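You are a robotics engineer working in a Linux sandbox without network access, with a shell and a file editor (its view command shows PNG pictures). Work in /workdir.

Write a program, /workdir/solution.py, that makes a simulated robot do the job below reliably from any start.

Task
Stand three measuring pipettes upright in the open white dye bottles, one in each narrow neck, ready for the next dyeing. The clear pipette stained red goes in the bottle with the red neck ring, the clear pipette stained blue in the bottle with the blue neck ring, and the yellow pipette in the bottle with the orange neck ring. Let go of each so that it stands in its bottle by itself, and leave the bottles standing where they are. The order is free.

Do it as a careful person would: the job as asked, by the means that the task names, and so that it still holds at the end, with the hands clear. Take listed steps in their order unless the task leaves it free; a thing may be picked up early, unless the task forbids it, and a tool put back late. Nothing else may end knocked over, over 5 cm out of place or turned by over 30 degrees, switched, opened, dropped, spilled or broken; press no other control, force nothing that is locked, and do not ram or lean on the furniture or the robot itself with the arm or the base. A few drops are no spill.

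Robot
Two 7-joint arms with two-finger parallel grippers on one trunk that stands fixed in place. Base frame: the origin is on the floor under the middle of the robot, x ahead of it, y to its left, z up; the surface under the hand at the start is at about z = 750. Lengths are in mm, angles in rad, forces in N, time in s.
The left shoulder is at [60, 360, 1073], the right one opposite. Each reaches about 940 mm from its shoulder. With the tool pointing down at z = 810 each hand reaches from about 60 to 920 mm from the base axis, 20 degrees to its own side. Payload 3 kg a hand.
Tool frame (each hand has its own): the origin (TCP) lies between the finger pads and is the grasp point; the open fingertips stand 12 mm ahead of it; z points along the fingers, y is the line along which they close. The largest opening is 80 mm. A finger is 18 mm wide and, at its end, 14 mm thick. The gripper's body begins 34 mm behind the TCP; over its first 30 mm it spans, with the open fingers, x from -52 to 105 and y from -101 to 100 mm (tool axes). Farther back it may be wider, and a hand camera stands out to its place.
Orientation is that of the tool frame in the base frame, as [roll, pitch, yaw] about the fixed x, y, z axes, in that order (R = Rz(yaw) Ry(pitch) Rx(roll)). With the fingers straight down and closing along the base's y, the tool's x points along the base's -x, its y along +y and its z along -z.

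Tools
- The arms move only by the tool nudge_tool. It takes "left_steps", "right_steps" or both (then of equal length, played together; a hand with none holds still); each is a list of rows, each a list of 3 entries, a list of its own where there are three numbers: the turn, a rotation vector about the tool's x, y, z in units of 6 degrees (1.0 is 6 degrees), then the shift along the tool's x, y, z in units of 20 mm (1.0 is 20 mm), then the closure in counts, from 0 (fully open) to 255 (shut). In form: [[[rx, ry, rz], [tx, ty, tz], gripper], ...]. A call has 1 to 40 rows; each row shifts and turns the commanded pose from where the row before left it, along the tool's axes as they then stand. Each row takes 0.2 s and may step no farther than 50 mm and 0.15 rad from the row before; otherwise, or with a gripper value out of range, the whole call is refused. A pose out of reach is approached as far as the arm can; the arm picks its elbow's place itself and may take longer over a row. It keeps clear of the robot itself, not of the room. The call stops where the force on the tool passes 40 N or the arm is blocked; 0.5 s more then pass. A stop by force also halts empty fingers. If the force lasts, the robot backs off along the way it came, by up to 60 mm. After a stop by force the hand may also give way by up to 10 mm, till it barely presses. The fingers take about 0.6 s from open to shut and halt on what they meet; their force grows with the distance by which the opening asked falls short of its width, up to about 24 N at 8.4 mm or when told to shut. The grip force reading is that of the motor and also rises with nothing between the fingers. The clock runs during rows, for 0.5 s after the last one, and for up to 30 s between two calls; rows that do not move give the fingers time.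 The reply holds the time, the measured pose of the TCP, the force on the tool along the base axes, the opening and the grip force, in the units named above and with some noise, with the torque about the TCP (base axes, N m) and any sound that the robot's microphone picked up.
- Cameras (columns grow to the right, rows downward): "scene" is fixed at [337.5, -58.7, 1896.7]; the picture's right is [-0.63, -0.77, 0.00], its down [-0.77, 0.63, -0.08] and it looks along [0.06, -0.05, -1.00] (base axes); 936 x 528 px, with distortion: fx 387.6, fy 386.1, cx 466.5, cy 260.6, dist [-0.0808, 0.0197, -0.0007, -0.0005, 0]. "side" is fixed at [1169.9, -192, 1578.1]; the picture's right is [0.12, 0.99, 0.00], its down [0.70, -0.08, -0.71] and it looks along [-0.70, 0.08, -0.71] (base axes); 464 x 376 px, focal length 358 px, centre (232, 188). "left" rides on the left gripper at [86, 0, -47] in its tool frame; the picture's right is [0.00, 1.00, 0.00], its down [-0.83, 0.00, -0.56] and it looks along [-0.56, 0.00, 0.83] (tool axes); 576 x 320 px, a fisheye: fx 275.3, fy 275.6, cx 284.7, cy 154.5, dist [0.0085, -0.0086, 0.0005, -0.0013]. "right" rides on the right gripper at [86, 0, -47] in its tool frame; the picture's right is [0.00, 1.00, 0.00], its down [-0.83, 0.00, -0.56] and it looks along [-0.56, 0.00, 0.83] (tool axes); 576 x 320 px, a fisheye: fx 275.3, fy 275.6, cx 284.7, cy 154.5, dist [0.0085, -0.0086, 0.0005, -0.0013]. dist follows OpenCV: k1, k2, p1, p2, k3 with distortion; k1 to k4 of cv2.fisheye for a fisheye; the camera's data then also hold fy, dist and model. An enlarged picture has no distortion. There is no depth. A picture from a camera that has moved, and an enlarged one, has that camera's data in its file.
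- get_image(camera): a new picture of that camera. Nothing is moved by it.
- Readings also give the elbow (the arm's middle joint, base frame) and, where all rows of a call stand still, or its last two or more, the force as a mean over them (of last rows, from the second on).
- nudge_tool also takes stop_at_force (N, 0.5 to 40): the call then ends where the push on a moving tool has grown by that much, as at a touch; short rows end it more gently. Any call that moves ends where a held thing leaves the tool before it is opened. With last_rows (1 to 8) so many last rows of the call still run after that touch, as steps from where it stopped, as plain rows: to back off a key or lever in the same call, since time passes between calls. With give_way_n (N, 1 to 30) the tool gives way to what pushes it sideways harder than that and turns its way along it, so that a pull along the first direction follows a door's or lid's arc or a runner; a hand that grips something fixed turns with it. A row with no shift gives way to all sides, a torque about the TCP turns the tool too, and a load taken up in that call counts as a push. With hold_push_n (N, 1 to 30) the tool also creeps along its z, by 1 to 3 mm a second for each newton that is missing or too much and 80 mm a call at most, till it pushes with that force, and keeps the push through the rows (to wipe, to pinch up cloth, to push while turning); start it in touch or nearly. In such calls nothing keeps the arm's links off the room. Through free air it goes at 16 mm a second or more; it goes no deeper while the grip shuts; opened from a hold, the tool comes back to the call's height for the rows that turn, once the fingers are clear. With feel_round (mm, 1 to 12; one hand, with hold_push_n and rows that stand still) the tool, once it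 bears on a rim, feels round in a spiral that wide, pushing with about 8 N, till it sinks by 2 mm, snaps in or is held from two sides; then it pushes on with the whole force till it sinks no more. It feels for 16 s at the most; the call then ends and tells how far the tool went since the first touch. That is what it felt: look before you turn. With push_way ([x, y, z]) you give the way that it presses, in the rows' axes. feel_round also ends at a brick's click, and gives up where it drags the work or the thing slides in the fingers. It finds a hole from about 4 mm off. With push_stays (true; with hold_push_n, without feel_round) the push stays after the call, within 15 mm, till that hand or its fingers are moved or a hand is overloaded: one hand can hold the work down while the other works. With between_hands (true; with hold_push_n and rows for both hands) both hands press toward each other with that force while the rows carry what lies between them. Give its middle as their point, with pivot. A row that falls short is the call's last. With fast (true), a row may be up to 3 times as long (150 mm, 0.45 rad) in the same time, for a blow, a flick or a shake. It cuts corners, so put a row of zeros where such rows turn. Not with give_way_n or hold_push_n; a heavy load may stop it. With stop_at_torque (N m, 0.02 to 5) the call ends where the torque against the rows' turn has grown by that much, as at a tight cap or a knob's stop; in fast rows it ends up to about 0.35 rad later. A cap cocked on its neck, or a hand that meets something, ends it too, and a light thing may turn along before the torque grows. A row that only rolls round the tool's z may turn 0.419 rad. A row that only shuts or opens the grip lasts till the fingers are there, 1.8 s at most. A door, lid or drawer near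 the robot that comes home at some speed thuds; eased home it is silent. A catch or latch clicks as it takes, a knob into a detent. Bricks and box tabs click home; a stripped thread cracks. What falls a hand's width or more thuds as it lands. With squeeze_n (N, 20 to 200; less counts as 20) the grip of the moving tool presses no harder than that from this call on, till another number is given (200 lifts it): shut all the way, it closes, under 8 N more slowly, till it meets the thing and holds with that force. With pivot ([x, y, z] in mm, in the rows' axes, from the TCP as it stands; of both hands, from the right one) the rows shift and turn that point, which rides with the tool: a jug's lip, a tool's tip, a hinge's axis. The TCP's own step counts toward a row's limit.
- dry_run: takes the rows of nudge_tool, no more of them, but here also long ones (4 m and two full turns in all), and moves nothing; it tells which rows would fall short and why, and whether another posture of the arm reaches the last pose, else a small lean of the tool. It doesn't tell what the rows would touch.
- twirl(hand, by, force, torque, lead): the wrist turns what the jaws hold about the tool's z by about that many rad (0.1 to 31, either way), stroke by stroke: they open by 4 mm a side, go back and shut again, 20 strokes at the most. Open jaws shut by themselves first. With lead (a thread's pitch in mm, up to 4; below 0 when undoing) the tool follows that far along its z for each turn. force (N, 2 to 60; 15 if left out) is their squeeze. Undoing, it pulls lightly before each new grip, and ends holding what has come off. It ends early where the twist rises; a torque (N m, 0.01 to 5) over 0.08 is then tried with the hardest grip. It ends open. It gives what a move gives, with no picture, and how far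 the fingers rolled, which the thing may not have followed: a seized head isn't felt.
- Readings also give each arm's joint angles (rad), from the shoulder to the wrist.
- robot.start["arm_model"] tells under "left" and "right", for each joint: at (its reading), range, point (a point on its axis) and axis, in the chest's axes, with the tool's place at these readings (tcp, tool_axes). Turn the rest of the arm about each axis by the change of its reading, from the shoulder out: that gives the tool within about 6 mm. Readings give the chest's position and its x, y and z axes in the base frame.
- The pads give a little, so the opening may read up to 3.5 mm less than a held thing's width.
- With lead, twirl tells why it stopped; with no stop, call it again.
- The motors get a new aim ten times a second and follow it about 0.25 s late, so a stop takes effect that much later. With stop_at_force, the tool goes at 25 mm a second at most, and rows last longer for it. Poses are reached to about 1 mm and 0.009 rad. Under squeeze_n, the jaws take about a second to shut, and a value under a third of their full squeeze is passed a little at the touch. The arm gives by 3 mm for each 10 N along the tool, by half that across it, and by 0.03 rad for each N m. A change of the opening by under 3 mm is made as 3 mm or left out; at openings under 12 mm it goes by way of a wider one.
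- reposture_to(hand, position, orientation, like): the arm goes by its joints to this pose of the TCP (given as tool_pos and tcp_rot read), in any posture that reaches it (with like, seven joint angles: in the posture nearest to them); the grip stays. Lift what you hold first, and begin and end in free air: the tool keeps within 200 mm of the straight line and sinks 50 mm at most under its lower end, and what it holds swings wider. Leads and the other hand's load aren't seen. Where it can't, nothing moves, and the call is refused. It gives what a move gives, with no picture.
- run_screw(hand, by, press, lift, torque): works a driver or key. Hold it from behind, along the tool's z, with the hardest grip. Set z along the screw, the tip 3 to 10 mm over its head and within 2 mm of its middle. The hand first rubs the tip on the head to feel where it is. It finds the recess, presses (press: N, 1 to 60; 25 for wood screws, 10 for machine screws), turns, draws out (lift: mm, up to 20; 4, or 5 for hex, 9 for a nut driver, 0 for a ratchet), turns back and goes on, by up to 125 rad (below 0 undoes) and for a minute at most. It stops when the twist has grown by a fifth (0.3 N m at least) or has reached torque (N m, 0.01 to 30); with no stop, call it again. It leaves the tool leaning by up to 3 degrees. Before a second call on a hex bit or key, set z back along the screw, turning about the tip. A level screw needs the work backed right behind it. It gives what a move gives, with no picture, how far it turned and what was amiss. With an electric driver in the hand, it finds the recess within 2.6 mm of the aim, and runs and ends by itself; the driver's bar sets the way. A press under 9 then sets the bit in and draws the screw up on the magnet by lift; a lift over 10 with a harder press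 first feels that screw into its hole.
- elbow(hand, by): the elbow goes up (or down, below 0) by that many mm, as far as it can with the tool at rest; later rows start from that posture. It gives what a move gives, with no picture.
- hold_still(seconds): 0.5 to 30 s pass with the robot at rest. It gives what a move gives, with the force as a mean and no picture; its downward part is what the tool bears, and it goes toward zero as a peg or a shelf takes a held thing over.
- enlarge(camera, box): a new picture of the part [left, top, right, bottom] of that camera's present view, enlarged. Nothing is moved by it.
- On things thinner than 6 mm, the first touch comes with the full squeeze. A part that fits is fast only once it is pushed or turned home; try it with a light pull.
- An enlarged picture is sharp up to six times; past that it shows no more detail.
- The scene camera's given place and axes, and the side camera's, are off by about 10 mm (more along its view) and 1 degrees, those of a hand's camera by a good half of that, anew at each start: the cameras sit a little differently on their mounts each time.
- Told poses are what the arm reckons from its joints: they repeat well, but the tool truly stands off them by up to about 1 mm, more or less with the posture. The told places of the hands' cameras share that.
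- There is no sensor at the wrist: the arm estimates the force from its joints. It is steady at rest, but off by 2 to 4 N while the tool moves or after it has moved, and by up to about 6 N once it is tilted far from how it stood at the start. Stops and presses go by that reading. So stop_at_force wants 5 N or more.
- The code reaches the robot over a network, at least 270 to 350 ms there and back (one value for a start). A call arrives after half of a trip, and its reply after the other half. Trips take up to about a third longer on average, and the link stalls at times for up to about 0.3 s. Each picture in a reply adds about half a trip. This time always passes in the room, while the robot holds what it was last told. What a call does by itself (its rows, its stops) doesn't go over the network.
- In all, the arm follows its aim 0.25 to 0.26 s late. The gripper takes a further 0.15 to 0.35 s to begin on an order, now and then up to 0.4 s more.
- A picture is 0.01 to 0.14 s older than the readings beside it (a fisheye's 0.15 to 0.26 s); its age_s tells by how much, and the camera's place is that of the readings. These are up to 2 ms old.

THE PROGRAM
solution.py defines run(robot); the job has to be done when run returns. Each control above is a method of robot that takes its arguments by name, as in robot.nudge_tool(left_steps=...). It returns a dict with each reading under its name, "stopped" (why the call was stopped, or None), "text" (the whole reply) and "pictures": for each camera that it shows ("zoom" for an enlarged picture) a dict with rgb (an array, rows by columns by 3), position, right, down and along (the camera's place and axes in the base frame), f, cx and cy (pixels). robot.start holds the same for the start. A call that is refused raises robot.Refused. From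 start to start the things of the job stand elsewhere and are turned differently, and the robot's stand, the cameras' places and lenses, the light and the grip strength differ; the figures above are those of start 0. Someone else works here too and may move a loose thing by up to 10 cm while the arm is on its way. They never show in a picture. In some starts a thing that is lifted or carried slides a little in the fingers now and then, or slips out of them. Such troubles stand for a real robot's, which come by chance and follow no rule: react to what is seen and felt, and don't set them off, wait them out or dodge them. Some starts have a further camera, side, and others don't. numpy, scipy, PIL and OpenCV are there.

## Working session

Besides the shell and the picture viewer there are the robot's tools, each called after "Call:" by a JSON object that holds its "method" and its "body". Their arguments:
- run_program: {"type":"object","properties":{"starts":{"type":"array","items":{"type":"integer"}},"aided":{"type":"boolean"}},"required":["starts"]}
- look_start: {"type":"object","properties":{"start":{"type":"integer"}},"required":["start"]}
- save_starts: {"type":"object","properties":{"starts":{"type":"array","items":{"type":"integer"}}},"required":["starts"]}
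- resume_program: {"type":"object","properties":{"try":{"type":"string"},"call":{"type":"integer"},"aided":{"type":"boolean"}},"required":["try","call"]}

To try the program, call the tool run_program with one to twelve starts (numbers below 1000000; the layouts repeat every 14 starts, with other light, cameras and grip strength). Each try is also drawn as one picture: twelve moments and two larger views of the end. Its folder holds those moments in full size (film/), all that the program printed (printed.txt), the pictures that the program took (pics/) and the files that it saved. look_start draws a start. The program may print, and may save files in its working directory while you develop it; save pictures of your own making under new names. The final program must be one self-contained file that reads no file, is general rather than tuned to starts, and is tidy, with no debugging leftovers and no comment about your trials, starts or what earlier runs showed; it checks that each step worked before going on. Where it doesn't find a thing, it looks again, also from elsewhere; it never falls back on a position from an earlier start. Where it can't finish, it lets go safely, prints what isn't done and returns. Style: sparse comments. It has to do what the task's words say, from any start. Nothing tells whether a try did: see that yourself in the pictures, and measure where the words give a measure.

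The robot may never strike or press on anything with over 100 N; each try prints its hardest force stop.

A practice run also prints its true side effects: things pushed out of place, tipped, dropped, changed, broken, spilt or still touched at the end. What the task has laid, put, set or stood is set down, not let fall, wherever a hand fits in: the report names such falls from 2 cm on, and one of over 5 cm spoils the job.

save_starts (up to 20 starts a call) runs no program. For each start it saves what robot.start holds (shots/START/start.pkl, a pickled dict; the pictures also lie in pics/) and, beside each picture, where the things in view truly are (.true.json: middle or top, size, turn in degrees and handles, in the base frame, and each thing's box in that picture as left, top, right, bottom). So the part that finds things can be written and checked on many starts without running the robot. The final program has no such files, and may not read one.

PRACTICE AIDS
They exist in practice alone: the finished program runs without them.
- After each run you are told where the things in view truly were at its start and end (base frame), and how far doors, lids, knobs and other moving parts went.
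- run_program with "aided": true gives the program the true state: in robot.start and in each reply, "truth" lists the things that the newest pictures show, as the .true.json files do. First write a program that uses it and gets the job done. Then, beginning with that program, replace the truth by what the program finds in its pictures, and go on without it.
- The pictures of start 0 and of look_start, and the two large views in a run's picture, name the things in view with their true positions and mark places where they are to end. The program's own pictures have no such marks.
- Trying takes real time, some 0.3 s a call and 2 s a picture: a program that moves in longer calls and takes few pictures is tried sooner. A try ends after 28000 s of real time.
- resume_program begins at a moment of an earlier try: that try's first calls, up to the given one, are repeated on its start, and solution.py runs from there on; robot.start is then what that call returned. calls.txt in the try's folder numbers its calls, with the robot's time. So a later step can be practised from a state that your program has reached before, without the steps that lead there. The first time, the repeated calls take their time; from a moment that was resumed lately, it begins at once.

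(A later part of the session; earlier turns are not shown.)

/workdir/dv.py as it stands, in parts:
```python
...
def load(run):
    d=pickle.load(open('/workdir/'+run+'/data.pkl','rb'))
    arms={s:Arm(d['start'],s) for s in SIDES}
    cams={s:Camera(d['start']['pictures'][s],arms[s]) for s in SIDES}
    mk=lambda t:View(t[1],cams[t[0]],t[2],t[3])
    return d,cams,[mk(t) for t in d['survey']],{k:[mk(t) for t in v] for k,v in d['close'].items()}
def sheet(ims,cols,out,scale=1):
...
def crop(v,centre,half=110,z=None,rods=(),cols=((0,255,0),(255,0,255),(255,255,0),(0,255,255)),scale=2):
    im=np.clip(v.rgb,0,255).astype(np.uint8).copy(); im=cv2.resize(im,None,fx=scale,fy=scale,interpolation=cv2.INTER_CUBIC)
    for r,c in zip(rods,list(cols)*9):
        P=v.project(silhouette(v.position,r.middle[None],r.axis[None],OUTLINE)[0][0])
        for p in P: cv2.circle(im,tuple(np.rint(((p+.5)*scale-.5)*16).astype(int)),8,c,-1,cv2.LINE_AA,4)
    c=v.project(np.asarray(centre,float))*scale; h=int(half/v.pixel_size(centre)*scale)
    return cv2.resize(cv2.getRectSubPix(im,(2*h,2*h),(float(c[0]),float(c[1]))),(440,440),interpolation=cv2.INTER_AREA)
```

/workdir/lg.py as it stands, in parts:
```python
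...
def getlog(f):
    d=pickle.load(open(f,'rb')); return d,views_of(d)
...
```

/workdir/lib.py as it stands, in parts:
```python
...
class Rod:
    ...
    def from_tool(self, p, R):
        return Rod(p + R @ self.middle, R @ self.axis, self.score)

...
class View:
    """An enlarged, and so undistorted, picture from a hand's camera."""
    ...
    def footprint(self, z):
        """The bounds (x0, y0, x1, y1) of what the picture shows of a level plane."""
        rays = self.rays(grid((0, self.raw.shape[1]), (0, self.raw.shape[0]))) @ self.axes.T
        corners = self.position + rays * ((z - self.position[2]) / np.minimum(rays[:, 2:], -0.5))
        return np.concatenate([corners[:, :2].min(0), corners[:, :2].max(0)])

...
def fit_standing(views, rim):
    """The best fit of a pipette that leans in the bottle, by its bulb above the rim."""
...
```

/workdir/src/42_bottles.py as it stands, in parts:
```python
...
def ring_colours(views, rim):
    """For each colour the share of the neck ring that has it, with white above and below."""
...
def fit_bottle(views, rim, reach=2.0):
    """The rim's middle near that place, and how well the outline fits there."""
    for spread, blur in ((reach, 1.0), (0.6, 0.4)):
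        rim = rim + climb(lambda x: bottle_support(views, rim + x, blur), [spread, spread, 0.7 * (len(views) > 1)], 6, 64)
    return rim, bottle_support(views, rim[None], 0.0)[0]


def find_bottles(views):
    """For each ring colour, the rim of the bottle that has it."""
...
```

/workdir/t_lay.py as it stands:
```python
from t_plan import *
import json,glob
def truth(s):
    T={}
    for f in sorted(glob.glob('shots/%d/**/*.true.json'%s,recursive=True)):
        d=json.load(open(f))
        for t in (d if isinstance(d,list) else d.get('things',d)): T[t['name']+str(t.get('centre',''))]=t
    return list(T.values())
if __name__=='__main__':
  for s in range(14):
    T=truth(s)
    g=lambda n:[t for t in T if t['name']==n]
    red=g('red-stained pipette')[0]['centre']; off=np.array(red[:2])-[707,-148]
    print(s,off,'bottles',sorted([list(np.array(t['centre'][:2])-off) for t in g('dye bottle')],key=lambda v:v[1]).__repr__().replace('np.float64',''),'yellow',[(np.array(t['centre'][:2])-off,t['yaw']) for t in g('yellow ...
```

Call:
{"method": "resume_program", "body": {"try": "runs/012_start16", "call": 78, "aided": true}}

```text
start 16: the program ran to its end; ended at 221 s after 1 calls; force stops 0; side effects: pipette is still touched; pipette bulb is still touched; something was spilt; picture: runs/014_start16/film.png
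truly, at the start (base frame, mm): red-stained pipette middle [757.0, 2.0, 801.0], turned 154.0 degrees; dye bottle middle [440.0, 100.0, 808.0], turned 90.0 degrees; blue-stained pipette middle [872.0, -185.0, 800.0], turned 93.0 degrees; dye bottle middle [390.0, -50.0, 808.0], turned 90.0 degrees; yellow pipette middle [579.0, 213.0, 755.0], turned -177.0 degrees; dye bottle middle [420.0, 220.0, 808.0], turned 90.0 degrees; spray bottle trigger middle [421.0, 632.0, 975.0], turned to -0.0 degrees (shut 0.0, open 20.0); lid middle [370.0, 500.0, 861.0], turned 84.0 degrees; orange-dotted dough ball middle [605.0, -180.0, 774.0], turned 90.0 degrees; orange-flecked dough ball middle [625.0, -268.0, 774.0], turned 90.0 degrees; blue-patched dough ball middle [672.0, -251.0, 775.0], turned 90.0 degrees; plastic bowl middle [535.0, 300.0, 777.0], turned 90.0 degrees; plastic bowl middle [560.0, -310.0, 780.0], turned 90.0 degrees; split dough ball middle [671.0, -119.0, 774.0], turned 90.0 degrees; plastic bowl middle [525.0, 455.0, 777.0], turned 90.0 degrees; dented dough ball middle [630.0, -379.0, 776.0], turned 90.0 degrees
truly, at the end (base frame, mm): red-stained pipette middle [756.0, -1.0, 921.0], turned 153.0 degrees; dye bottle middle [440.0, 100.0, 808.0], turned 90.0 degrees; blue-stained pipette middle [872.0, -185.0, 800.0], turned 93.0 degrees; dye bottle middle [390.0, -50.0, 808.0], turned 90.0 degrees; yellow pipette middle [652.0, 229.0, 757.0], turned -110.0 degrees; dye bottle middle [420.0, 220.0, 808.0], turned 90.0 degrees; plastic bowl middle [790.0, -4.0, 780.0], turned 90.0 degrees; wet dough lump middle [746.0, 81.0, 763.0]; orange and pink dough ball middle [771.0, -80.0, 775.0], turned 90.0 degrees; split dough ball middle [671.0, -119.0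, 774.0], turned 90.0 degrees; red-striped dough ball middle [865.0, -22.0, 774.0], turned 90.0 degrees; orange-streaked dough ball middle [888.0, 42.0, 775.0], turned 90.0 degrees; orange-dotted dough ball middle [605.0, -180.0, 774.0], turned 90.0 degrees; all-blue dough ball middle [824.0, -182.0, 775.0], turned 90.0 degrees; purple-spotted dough ball middle [875.0, -171.0, 775.0], turned 90.0 degrees; red-blotched dough ball middle [930.0, -132.0, 774.0], turned 90.0 degrees
truly, parts that move: spray bottle trigger turns from 0 (shut) to 20 (open) degrees: -0 at the start, -0 to -0 on the way, -0 at the end
```

Call:
{"method": "resume_program", "body": {"try": "runs/012_start16", "call": 77, "aided": true}}

```text
start 16: the program ran to its end; ended at 219 s after 1 calls; force stops 0; side effects: pipette is still touched; pipette bulb is still touched; something was spilt; picture: runs/015_start16/film.png
truly, at the start (base frame, mm): red-stained pipette middle [757.0, 2.0, 801.0], turned 154.0 degrees; dye bottle middle [440.0, 100.0, 808.0], turned 90.0 degrees; blue-stained pipette middle [872.0, -185.0, 800.0], turned 93.0 degrees; dye bottle middle [390.0, -50.0, 808.0], turned 90.0 degrees; yellow pipette middle [579.0, 213.0, 755.0], turned -177.0 degrees; dye bottle middle [420.0, 220.0, 808.0], turned 90.0 degrees; spray bottle trigger middle [421.0, 632.0, 975.0], turned to -0.0 degrees (shut 0.0, open 20.0); lid middle [370.0, 500.0, 861.0], turned 84.0 degrees; orange-dotted dough ball middle [605.0, -180.0, 774.0], turned 90.0 degrees; orange-flecked dough ball middle [625.0, -268.0, 774.0], turned 90.0 degrees; blue-patched dough ball middle [672.0, -251.0, 775.0], turned 90.0 degrees; plastic bowl middle [535.0, 300.0, 777.0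], turned 90.0 degrees; plastic bowl middle [560.0, -310.0, 780.0], turned 90.0 degrees; split dough ball middle [671.0, -119.0, 774.0], turned 90.0 degrees; plastic bowl middle [525.0, 455.0, 777.0], turned 90.0 degrees; dented dough ball middle [630.0, -379.0, 776.0], turned 90.0 degrees
truly, at the end (base frame, mm): red-stained pipette middle [757.0, -1.0, 802.0], turned 153.0 degrees; dye bottle middle [440.0, 100.0, 808.0], turned 90.0 degrees; blue-stained pipette middle [872.0, -185.0, 800.0], turned 93.0 degrees; dye bottle middle [390.0, -50.0, 808.0], turned 90.0 degrees; yellow pipette middle [652.0, 229.0, 757.0], turned -110.0 degrees; dye bottle middle [420.0, 220.0, 808.0], turned 90.0 degrees; wet dough lump middle [746.0, 81.0, 763.0]; plastic bowl middle [790.0, -4.0, 780.0], turned 90.0 degrees; orange and pink dough ball middle [771.0, -80.0, 775.0], turned 90.0 degrees; split dough ball middle [671.0, -119.0, 774.0], turned 90.0 degrees; red-striped dough ball middle [865.0, -22.0, 774.0], turned 90.0 degrees; orange-streaked dough ball middle [888.0, 42.0, 775.0], turned 90.0 degrees; orange-dotted dough ball middle [605.0, -180.0, 774.0], turned 90.0 degrees; all-blue dough ball middle [824.0, -182.0, 775.0], turned 90.0 degrees; purple-spotted dough ball middle [875.0, -171.0, 775.0], turned 90.0 degrees; red-blotched dough ball middle [930.0, -132.0, 774.0], turned 90.0 degrees
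truly, parts that move: spray bottle trigger turns from 0 (shut) to 20 (open) degrees: -0 at the start, -0 to -0 on the way, -0 at the end
```

Call:
{"method": "resume_program", "body": {"try": "runs/012_start16", "call": 76, "aided": true}}

```text
start 16: the program ran to its end; ended at 215 s after 1 calls; force stops 0; side effects: none; picture: runs/016_start16/film.png
truly, at the start (base frame, mm): red-stained pipette middle [757.0, 2.0, 801.0], turned 154.0 degrees; dye bottle middle [440.0, 100.0, 808.0], turned 90.0 degrees; blue-stained pipette middle [872.0, -185.0, 800.0], turned 93.0 degrees; dye bottle middle [390.0, -50.0, 808.0], turned 90.0 degrees; yellow pipette middle [579.0, 213.0, 755.0], turned -177.0 degrees; dye bottle middle [420.0, 220.0, 808.0], turned 90.0 degrees; spray bottle trigger middle [421.0, 632.0, 975.0], turned to -0.0 degrees (shut 0.0, open 20.0); lid middle [370.0, 500.0, 861.0], turned 84.0 degrees; orange-dotted dough ball middle [605.0, -180.0, 774.0], turned 90.0 degrees; orange-flecked dough ball middle [625.0, -268.0, 774.0], turned 90.0 degrees; blue-patched dough ball middle [672.0, -251.0, 775.0], turned 90.0 degrees; plastic bowl middle [535.0, 300.0, 777.0], turned 90.0 degrees; plastic bowl middle [560.0, -310.0, 780.0], turned 90.0 degrees; split dough ball middle [671.0, -119.0, 774.0], turned 90.0 degrees; plastic bowl middle [525.0, 455.0, 777.0], turned 90.0 degrees; dented dough ball middle [630.0, -379.0, 776.0], turned 90.0 degrees
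truly, at the end (base frame, mm): red-stained pipette middle [757.0, 2.0, 801.0], turned 154.0 degrees; dye bottle middle [440.0, 100.0, 808.0], turned 90.0 degrees; blue-stained pipette middle [872.0, -185.0, 800.0], turned 93.0 degrees; dye bottle middle [390.0, -50.0, 808.0], turned 90.0 degrees; yellow pipette middle [652.0, 229.0, 757.0], turned -110.0 degrees; dye bottle middle [420.0, 220.0, 808.0], turned 90.0 degrees; wet dough lump middle [746.0, 81.0, 763.0]; plastic bowl middle [790.0, -4.0, 780.0], turned 90.0 degrees; orange and pink dough ball middle [771.0, -80.0, 775.0], turned 90.0 degrees; split dough ball middle [671.0, -119.0, 774.0], turned 90.0 degrees; red-striped dough ball middle [865.0, -22.0, 774.0], turned 90.0 degrees; orange-streaked dough ball middle [888.0, 42.0, 775.0], turned 90.0 degrees; orange-dotted dough ball middle [605.0, -180.0, 774.0], turned 90.0 degrees; all-blue dough ball middle [824.0, -182.0, 775.0], turned 90.0 degrees; purple-spotted dough ball middle [875.0, -171.0, 775.0], turned 90.0 degrees; black play tray middle [823.0, -219.0, 773.0], turned 90.0 degrees
truly, parts that move: spray bottle trigger turns from 0 (shut) to 20 (open) degrees: -0 at the start, -0 to -0 on the way, -0 at the end
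```

```bash
cd /workdir && python - <<'EOF'
from lg import *
seen=set()
for f in sorted(glob.glob('runs/012_start*/log_*.pkl')):
    d=pickle.load(open(f,'rb'))
    for v in d['views']:
        for t in v['truth'] or []:
            if 'pipette' in t['name'] and t['name'] not in seen:
                seen.add(t['name']); print(f[5:],{k:(np.round(x,1).tolist() if isinstance(x,(np.ndarray,list,tuple)) and k!='handles' else x) for k,x in t.items() if k not in('box','boxes')})
d,V=getlog('runs/012_start16/log_069_rods.pkl'); r=Rod(*d['rods'][0])
ims=[crop(v,r.middle,90) for v in V[:3]]
d,V=getlog('runs/012_start16/log_110_rods.pkl'); r=Rod(*d['rods'][0])
ims+=[crop(v,r.middle,90) for v in V[:3]]
for n in (87,127,):
    d,V=getlog('runs/012_start16/log_%03d_load.pkl'%n); r=Rod(*d['load']).from_tool(d['p'],d['R'])
    ims+=[crop(V[0],r.middle,90)]
d,V=getlog('runs/012_start16/log_045_load.pkl'); r=Rod(*d['load']).from_tool(d['p'],d['R']); ims+=[crop(V[0],r.middle,90)]
sheet(ims,3,'v/a.png',1)
EOF
```

```text
012_start16/log_022_rods.pkl {'name': 'red-stained pipette', 'centre': [757.0, 2.0, 801.0], 'size': [148.0, 10.0, 13.0], 'yaw': 154.0, 'tilt': 24, 'foot_top_z': [765.0, 837.0]}
012_start16/log_022_rods.pkl {'name': 'blue-stained pipette', 'centre': [872.0, -185.0, 800.0], 'size': [148.0, 10.0, 13.0], 'yaw': 93.0, 'tilt': 0, 'foot_top_z': [794.0, 807.0]}
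012_start16/log_022_rods.pkl {'name': 'yellow pipette', 'centre': [579.0, 213.0, 755.0], 'size': [148.0, 10.0, 13.0], 'yaw': -177.0, 'tilt': 2, 'foot_top_z': [746.0, 764.0]}
012_start16/log_022_rods.pkl {'name': 'red-stained pipette bulb', 'centre': [711.0, 20.0, 823.0], 'handles': [[710.0, 16.0, 823.0]], 'moves': 'slides', 'axis': [0.4, 0.9, -0.0], 'now': -0.0, 'shut_open': [0.0, 6.0]}
012_start16/log_022_rods.pkl {'name': 'blue-stained pipette bulb', 'centre': [865.0, -132.0, 800.0], 'handles': [[861.0, -132.0, 800.0]], 'moves': 'slides', 'axis': [1.0, 0.0, 0.0], 'now': -0.0, 'shut_open': [0.0, 6.0]}
012_start16/log_022_rods.pkl {'name': 'yellow pipette bulb', 'centre': [525.0, 206.0, 757.0], 'handles': [[526.0, 202.0, 757.0]], 'moves': 'slides', 'axis': [-0.0, 1.0, 0.0], 'now': -0.0, 'shut_open': [0.0, 6.0]}
012_start16/log_022_rods.pkl {'name': 'green pipette', 'centre': [637.0, 318.0, 755.0], 'size': [148.0, 10.0, 13.0], 'yaw': 101.0, 'tilt': 2, 'foot_top_z': [746.0, 764.0]}
012_start16/log_022_rods.pkl {'name': 'green pipette bulb', 'centre': [623.0, 370.0, 757.0], 'handles': [[619.0, 370.0, 757.0]], 'moves': 'slides', 'axis': [1.0, 0.2, 0.0], 'now': -0.0, 'shut_open': [0.0, 6.0]}
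```

View /workdir/v/a.png

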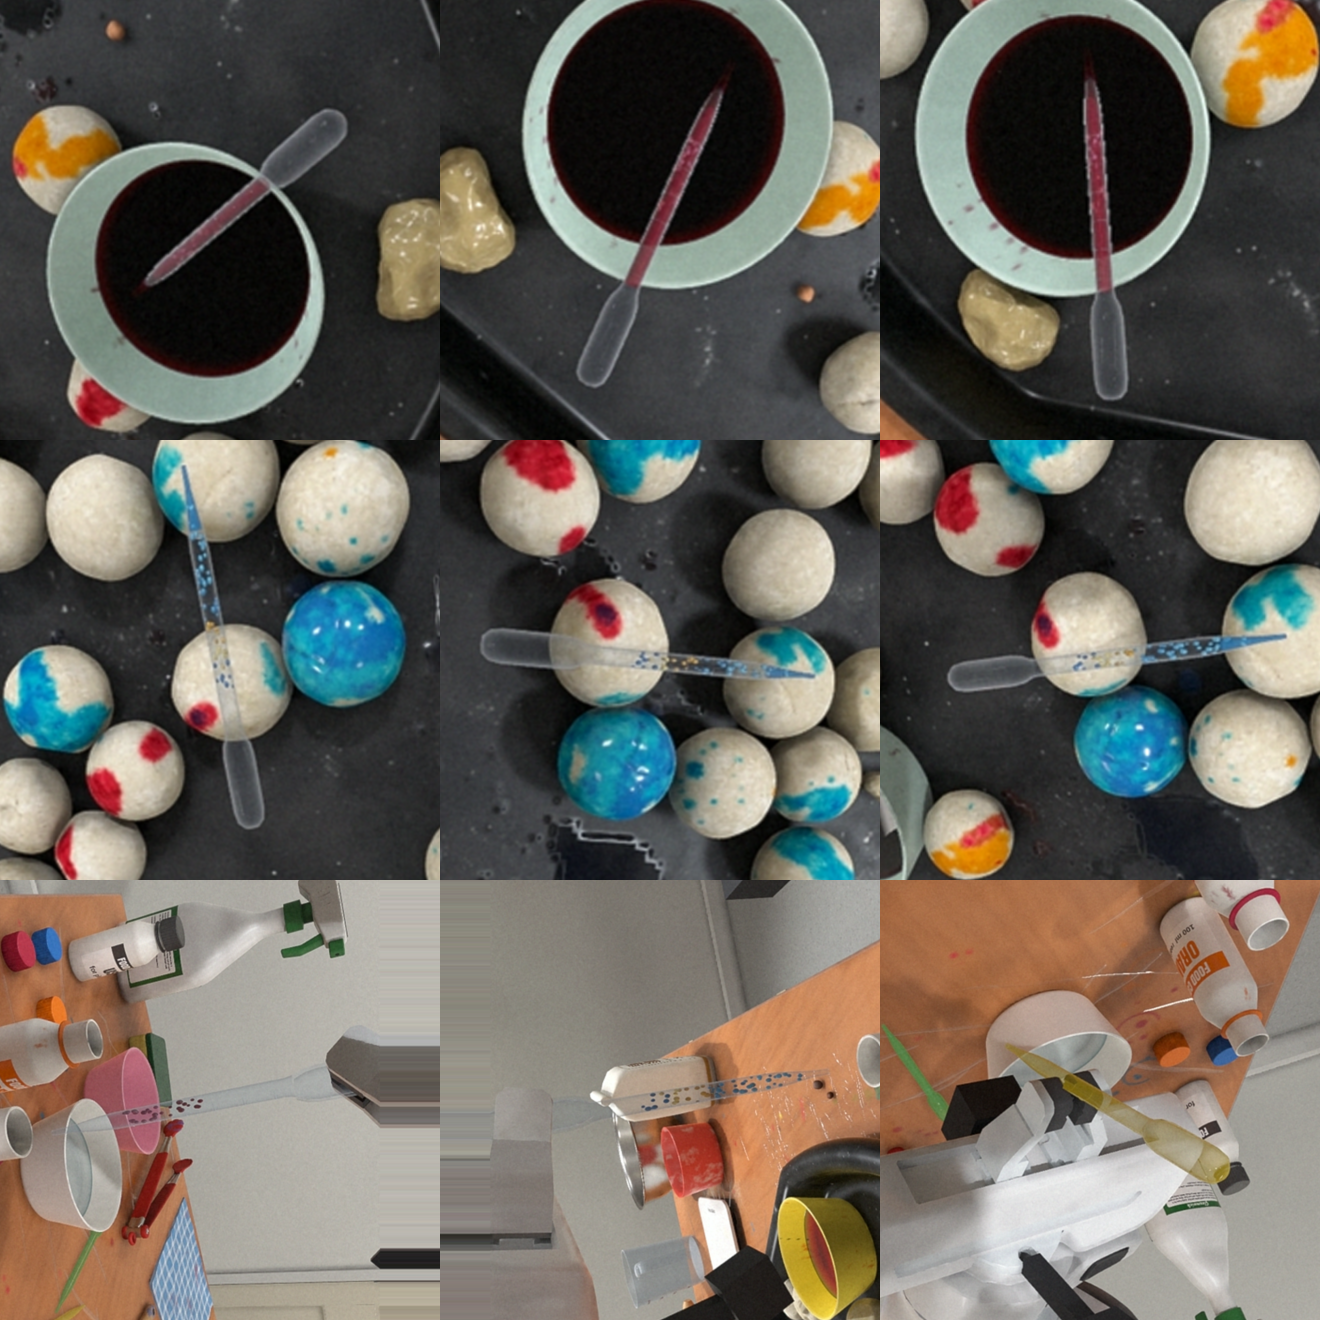

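```bash
cd /workdir && cat t_plan.py t_terr.py t_lay2.py | head -120; cat runs/012_start16/pics/138_zoom.json; sed -n '136,152p' runs/012_start16/calls.txt
```

```text
from dv import *
import time
class Fake:
    def __init__(s,start): s.start=start
def setup(run):
    import os
    d,c,sv,cl=calibrated(run)
    P=Planner(Fake(d['start'])); P.cameras=c
    for arm in P.arms.values():
        spot=arm.shoulder+[380,0,150]; q,_=P.postures(arm,spot[None],np.diag([-1.,1,-1])[None]); arm.q=q[0]; arm.p=spot; arm.R=np.diag([-1.,1,-1])
    f=run+'/terr.pkl'
    if not os.path.exists(f):
        P.terrain.bottles=find_bottles(sv); P.terrain.measure(sv,np.array([640,0.]),600); out={}; base=P.terrain.measured.copy()
        for n in cl:
            P.terrain.measured=base.copy(); r=fit_rod(cl[n],true_rod(d,n)); P.terrain.measure(cl[n],r.at(30.),190,[r]); out[n]=(r.middle,r.axis,P.terrain.measured.copy())
        pickle.dump((P.terrain.bottles,out),open(f,'wb'))
    P.terrain.bottles,out=pickle.load(open(f,'rb'))
    P.terrain.work=[o[0] for o in out.values()]
    return P,out
if __name__=='__main__':
  for run in RUNS:
    P,out=setup(run)
    for n,(m,a,H) in out.items():
        r=Rod(m,a); P.terrain.measured=H.copy(); P.terrain.leave_out(r)
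        rim=P.terrain.bottles[BOTTLE_FOR[n.split('-')[0].split()[0]]]
        t=time.time()
        try:
            arm,g,q=P.plan_grip(r,rim)
            s='%s u=%d a=%d flip=%d roll=%d open=%d cost %.2f off %.1f'%(arm.side,g.kind[0],np.degrees(g.kind[1]),g.kind[2],np.degrees(np.arcsin(g.R[2,1])),g.opening,g.cost,np.linalg.norm(g.p-r.at(g.kind[0])))
            t=time.time()-t
            if g.kind[0]>34:
                c,p,R,q,fall=P.plan_standing(arm,g.load,rim); s+=' stand %.2f z=%s fall %.1f n=%d'%(c[0],R[0][:,2],fall[0],np.isfinite(c).sum())
            else:
                arm.load=g.load; t2=time.time(); h=P.plan_handover(arm,P.arms[OTHER[arm.side]]); s+=' handover %.1fs %s'%(time.time()-t2,arm.forward(h[0])[0][0]); arm.load=None
        except Setback as e: s=str(e); t=time.time()-t
        print(run[-7:],n[:4],'%.1fs'%t,s)
from t_plan import *
import multiprocessing as mp, os
def f(run):
    cv2.setNumThreads(1)
    if os.path.exists(run+'/terr.pkl'): os.remove(run+'/terr.pkl')
    setup(run)
if __name__=='__main__':
    with mp.Pool(2) as p: p.map(f,RUNS,1)
from t_lay import *
def composite():
    def clean(run):
        P,out=setup(run); m,a,H=out['yellow pipette']; P.terrain.measured=H.copy(); P.terrain.leave_out(Rod(m,a)); H=P.terrain.measured; H[H<757]=750; return P,H
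    P,H=clean('runs/009_start2'); H5=np.roll(clean('runs/009_start9')[1],25,1)
    near=P.terrain.x<470
    H[near]=np.where(np.isnan(H5),H,H5)[near]
    H[(P.terrain.x<430)&(P.terrain.x>200)&(np.abs(P.terrain.y-150)<300)&np.isnan(H)]=750
    return P,H
def describe(P,r,rim):
    t=time.time()
    try:
        arm,g,q=P.plan_grip(r,rim)
        s='%s u=%d a=%d flip=%d roll=%d open=%d cost %.2f off %.1f'%(arm.side,g.kind[0],np.degrees(g.kind[1]),g.kind[2],np.degrees(np.arcsin(g.R[2,1])),g.opening,g.cost,np.linalg.norm(g.p-r.at(g.kind[0])))
        t=time.time()-t
        if g.kind[0]>34:
            c,p,R,q,fall=P.plan_standing(arm,g.load,rim); s+=' stand %.2f z=%s fall %.1f n=%d'%(c[0],R[0][:,2],fall[0],np.isfinite(c).sum())
        else:
            arm.load=g.load; t2=time.time(); h=P.plan_handover(arm,P.arms[OTHER[arm.side]]); s+=' handover %.1fs %s'%(time.time()-t2,arm.forward(h[0])[0][0]); arm.load=None
    except Setback as e:
        s=str(e); t=0
        for a in P.arms.values(): a.load=None
    return '%.1fs '%t+s
if __name__=='__main__':
  P,H=composite(); B=dict(P.terrain.bottles)
  for s in range(14):
    T=truth(s); g=lambda n:[t for t in T if t['name']==n]
    if not g('yellow pipette'): continue
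    off=np.array(g('red-stained pipette')[0]['centre'][:2])-[757,2]
    P.terrain.measured=np.roll(H,(int(round(off[1]/2)),int(round(off[0]/2))),(0,1)).copy()
    P.terrain.bottles={k:v+[*off,0] for k,v in B.items()}
    y=g('yellow pipette')[0]; r=Rod(np.array(y['centre'][:2]+[754.7]),heading(rad(y['yaw']),rad(1.9)))
    P.terrain.work=[r.middle]; P.terrain.leave_out(r)
    G=P.free_grips(r)
    print(s,describe(P,r,P.terrain.bottles['orange']),'| free',len(G),sorted({int(g.kind[0]) for g in G}))
{"position": [947.2, -305.9, 1076.6], "right": [-0.1753, -0.9002, -0.3987], "down": [-0.9189, 0.0041, 0.3945], "along": [-0.3536, 0.4355, -0.8279], "f": 431.9, "cx": 289.5, "cy": 308.5, "age_s": 0.186}136 360.3 s reposture_to
137 362.5 s reposture_to
138 362.9 s enlarge
139 366.1 s reposture_to
140 366.5 s enlarge
141 370.1 s reposture_to
142 372.0 s nudge_tool
143 374.8 s reposture_to
144 375.2 s enlarge
145 378.9 s reposture_to
146 379.3 s enlarge
147 384.9 s reposture_to
148 389.1 s reposture_to
149 389.4 s enlarge
150 391.7 s reposture_to
151 392.1 s enlarge
152 397.4 s reposture_to
```

```bash
cd /workdir && python - <<'EOF'
import glob,json
fs=sorted(glob.glob('runs/012_start16/pics/*_zoom.json'))
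calls=[l.split() for l in open('runs/012_start16/calls.txt') if 'enlarge' in l]
print(len(fs),len(calls))
for f,c in list(zip(fs,calls))[30:46]:
    j=json.load(open(f)); print(f[-14:],c[0],j['position'],j['along'])
EOF
```

```text
117 117
/136_zoom.json 106 [866.9, -58.5, 1099.8] [-0.1103, -0.3534, -0.929]
/138_zoom.json 108 [947.2, -305.9, 1076.6] [-0.3536, 0.4355, -0.8279]
/140_zoom.json 110 [728.5, -87.9, 1076.5] [0.4762, -0.3313, -0.8146]
/147_zoom.json 116 [831.9, -201.7, 884.4] [0.3654, 0.3484, -0.8632]
/157_zoom.json 124 [388.2, 195.2, 1019.0] [0.1026, -0.9098, -0.4021]
/160_zoom.json 127 [203.7, 56.5, 1070.4] [0.6616, -0.4886, -0.5688]
/162_zoom.json 129 [203.7, 56.5, 1070.5] [0.6614, -0.4885, -0.5691]
/164_zoom.json 131 [203.7, 56.5, 1070.5] [0.6614, -0.4885, -0.5691]
/172_zoom.json 138 [203.9, 37.3, 988.9] [0.9166, 0.1555, -0.3683]
/174_zoom.json 140 [377.1, -135.8, 988.6] [0.3249, 0.872, -0.366]
/179_zoom.json 144 [452.5, -285.7, 990.5] [-0.1559, 0.9174, -0.3662]
/181_zoom.json 146 [624.9, -113.3, 990.2] [-0.9236, 0.2029, -0.3254]
/184_zoom.json 149 [590.5, 394.4, 991.5] [-0.6374, -0.6951, -0.3326]
/186_zoom.json 151 [654.8, 158.9, 991.1] [-0.9225, 0.2004, -0.3299]
/190_zoom.json 154 [462.0, -326.6, 1209.6] [0.0905, 0.0203, -0.9957]
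/192_zoom.json 156 [431.1, -12.0, 1201.2] [0.0359, 0.2601, -0.9649]
```

```bash
cd /workdir && cat > t_pics.py <<'EOF'
from lg import *
import json
def pic_views(run,callnos,like):
    fs=sorted(glob.glob(run+'/pics/*_zoom.json')); calls=[int(l.split()[0]) for l in open(run+'/calls.txt') if 'enlarge' in l]
    out=[]
    for n in callnos:
        f=fs[calls.index(n)]; j=json.load(open(f)); j['rgb']=cv2.imread(f[:-4]+'png')[...,::-1].copy()
        out.append(View(j,like.camera,(np.array([0,0,3000.]),np.eye(3)),80))
    return out
if __name__=='__main__':
    run='runs/012_start16'; d,S=getlog(run+'/log_022_rods.pkl'); ims=[]
    for calls,cam,rim in (((138,140),S[0],(440,100,866.)),((144,146),S[-1],(390,-50,866.))):
        V=pic_views(run,calls,cam); rim=np.array(rim)
        r,s=fit_bottle(V,rim,3.0); print(r,s,ring_colours(V,r),find_bottles(V),fit_standing(V,r).score)
        ims+=[v.rgb for v in V]
    sheet(ims,2,'v/a.png',1)
EOF
python t_pics.py
```

```text
[437.27 102.64 867.07] 0.15917200685431754 {'red': np.float64(0.0), 'blue': np.float64(0.0), 'orange': np.float64(0.0)} {} 0.5492246411972356
[382.64 -38.11 863.7 ] 0.2736200593970445 {'red': np.float64(0.0), 'blue': np.float64(0.5), 'orange': np.float64(0.02631578947368421)} {'blue': array([391.86, -48.36, 857.43])} 0.28799996709172826
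```

View /workdir/v/a.png

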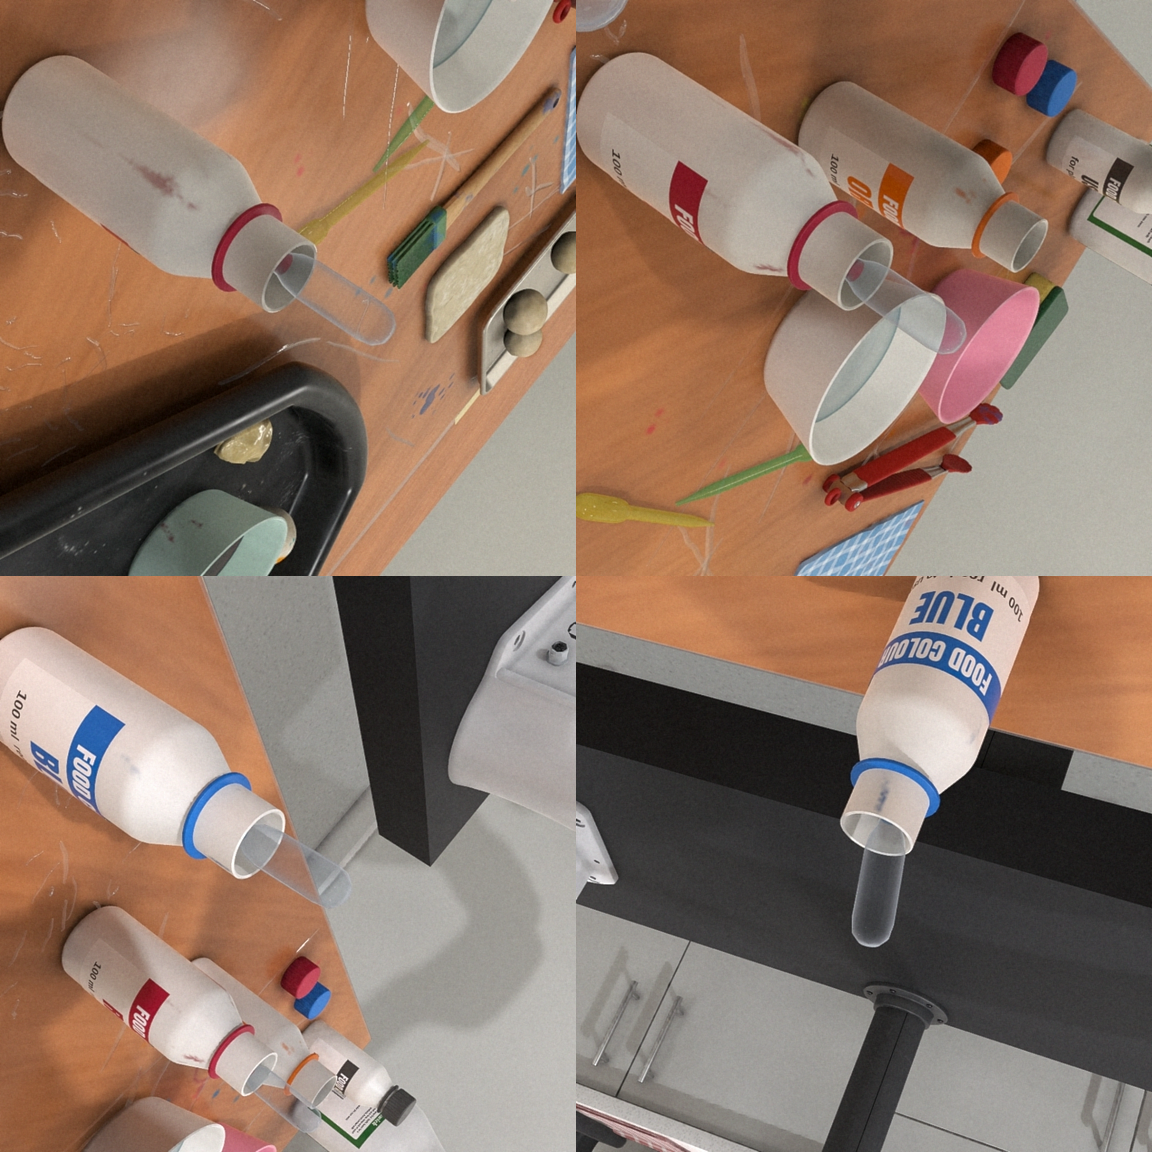

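```bash
cd /workdir && cat > t_x.py <<'EOF'
from t_pics import *
run='runs/012_start16'; d,S=getlog(run+'/log_022_rods.pkl')
for calls,rim in (((138,140),(440,100,866.)),((144,146),(390,-50,866.))):
  for cam in (S[0],S[-1]):
    V=pic_views(run,calls,cam); rim=np.array(rim)
    r,s=fit_bottle(V,rim,3.0); print(cam.camera.error,cam.camera.gains,r,'%.2f'%s,{k:round(float(v),2) for k,v in ring_colours(V,r).items()},find_bottles(V),fit_standing(V,r).score)
    for v in V:
        b=v.footprint(866.); print('   ',b, (rim[:2]>b[:2]+16).all() and (rim[:2]<b[2:]-16).all())
EOF
python t_x.py
```

```text
[-1.78  0.93  1.01 -0.01  0.01  0.01] [1.   1.01 0.99] [437.27 102.64 867.07] 0.16 {'red': 0.0, 'blue': 0.0, 'orange': 0.0} {} 0.5492246411972356
    [305.39 -14.7  443.94 185.73] False
    [337.96 -27.4  527.51  93.37] False
[-4.45  0.76  8.11  0.   -0.01  0.  ] [0.99 1.01 1.  ] [439.4  100.86 865.55] 0.40 {'red': 1.0, 'blue': 0.0, 'orange': 0.0} {} 0.6047975517353036
    [302.45 -14.18 440.61 178.83] False
    [342.45 -32.09 524.71  89.57] False
[-1.78  0.93  1.01 -0.01  0.01  0.01] [1.   1.01 0.99] [389.79 -49.99 867.79] 0.40 {'red': 0.0, 'blue': 1.0, 'orange': 0.0} {} 0.45153142323361123
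    [ 302.21 -182.1   505.16  -42.36] False
    [ 383.56 -156.8   508.34   23.74] False
[-4.45  0.76  8.11  0.   -0.01  0.  ] [0.99 1.01 1.  ] [382.64 -38.11 863.7 ] 0.27 {'red': 0.0, 'blue': 0.5, 'orange': 0.03} {'blue': array([391.86, -48.36, 857.43])} 0.28799996709172826
    [ 309.03 -185.18  504.59  -45.67] False
    [ 379.73 -146.47  505.36   31.56] False
```

```bash
cd /workdir && python lg.py runs/012_start20/log_114_there.pkl runs/012_start20/log_130_there.pkl runs/012_start20/log_076_there.pkl runs/012_start16/log_075_there.pkl runs/012_start16/log_116_there.pkl runs/012_start16/log_049_stray.pkl
```

```text
runs/012_start20/log_114_there.pkl fit [ 869.98 -134.6   801.44] [-0.05  1.   -0.  ] 0.58 truth ([872.0, -135.0, 800.0], 93.0, 0)
runs/012_start20/log_130_there.pkl fit [ 870.03 -134.48  801.72] [-0.06  1.   -0.  ] 0.61 truth ([872.0, -135.0, 800.0], 93.0, 0)
runs/012_start20/log_076_there.pkl fit [756.46  50.55 801.52] [-0.82  0.41  0.4 ] 0.65 truth ([757.0, 52.0, 801.0], 154.0, 24)
runs/012_start16/log_075_there.pkl fit [755.39   0.68 800.9 ] [-0.82  0.41  0.4 ] 0.67 truth ([757.0, 2.0, 801.0], 154.0, 24)
runs/012_start16/log_116_there.pkl fit [ 869.08 -184.98  800.19] [-0.05  1.   -0.  ] 0.59 truth ([872.0, -185.0, 800.0], 93.0, 0)
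runs/012_start16/log_049_stray.pkl fit [580.82  37.27 963.92] [-0.28 -0.51  0.82] 0.62 truth ([579.0, 38.0, 963.0], -120.0, 55)
```

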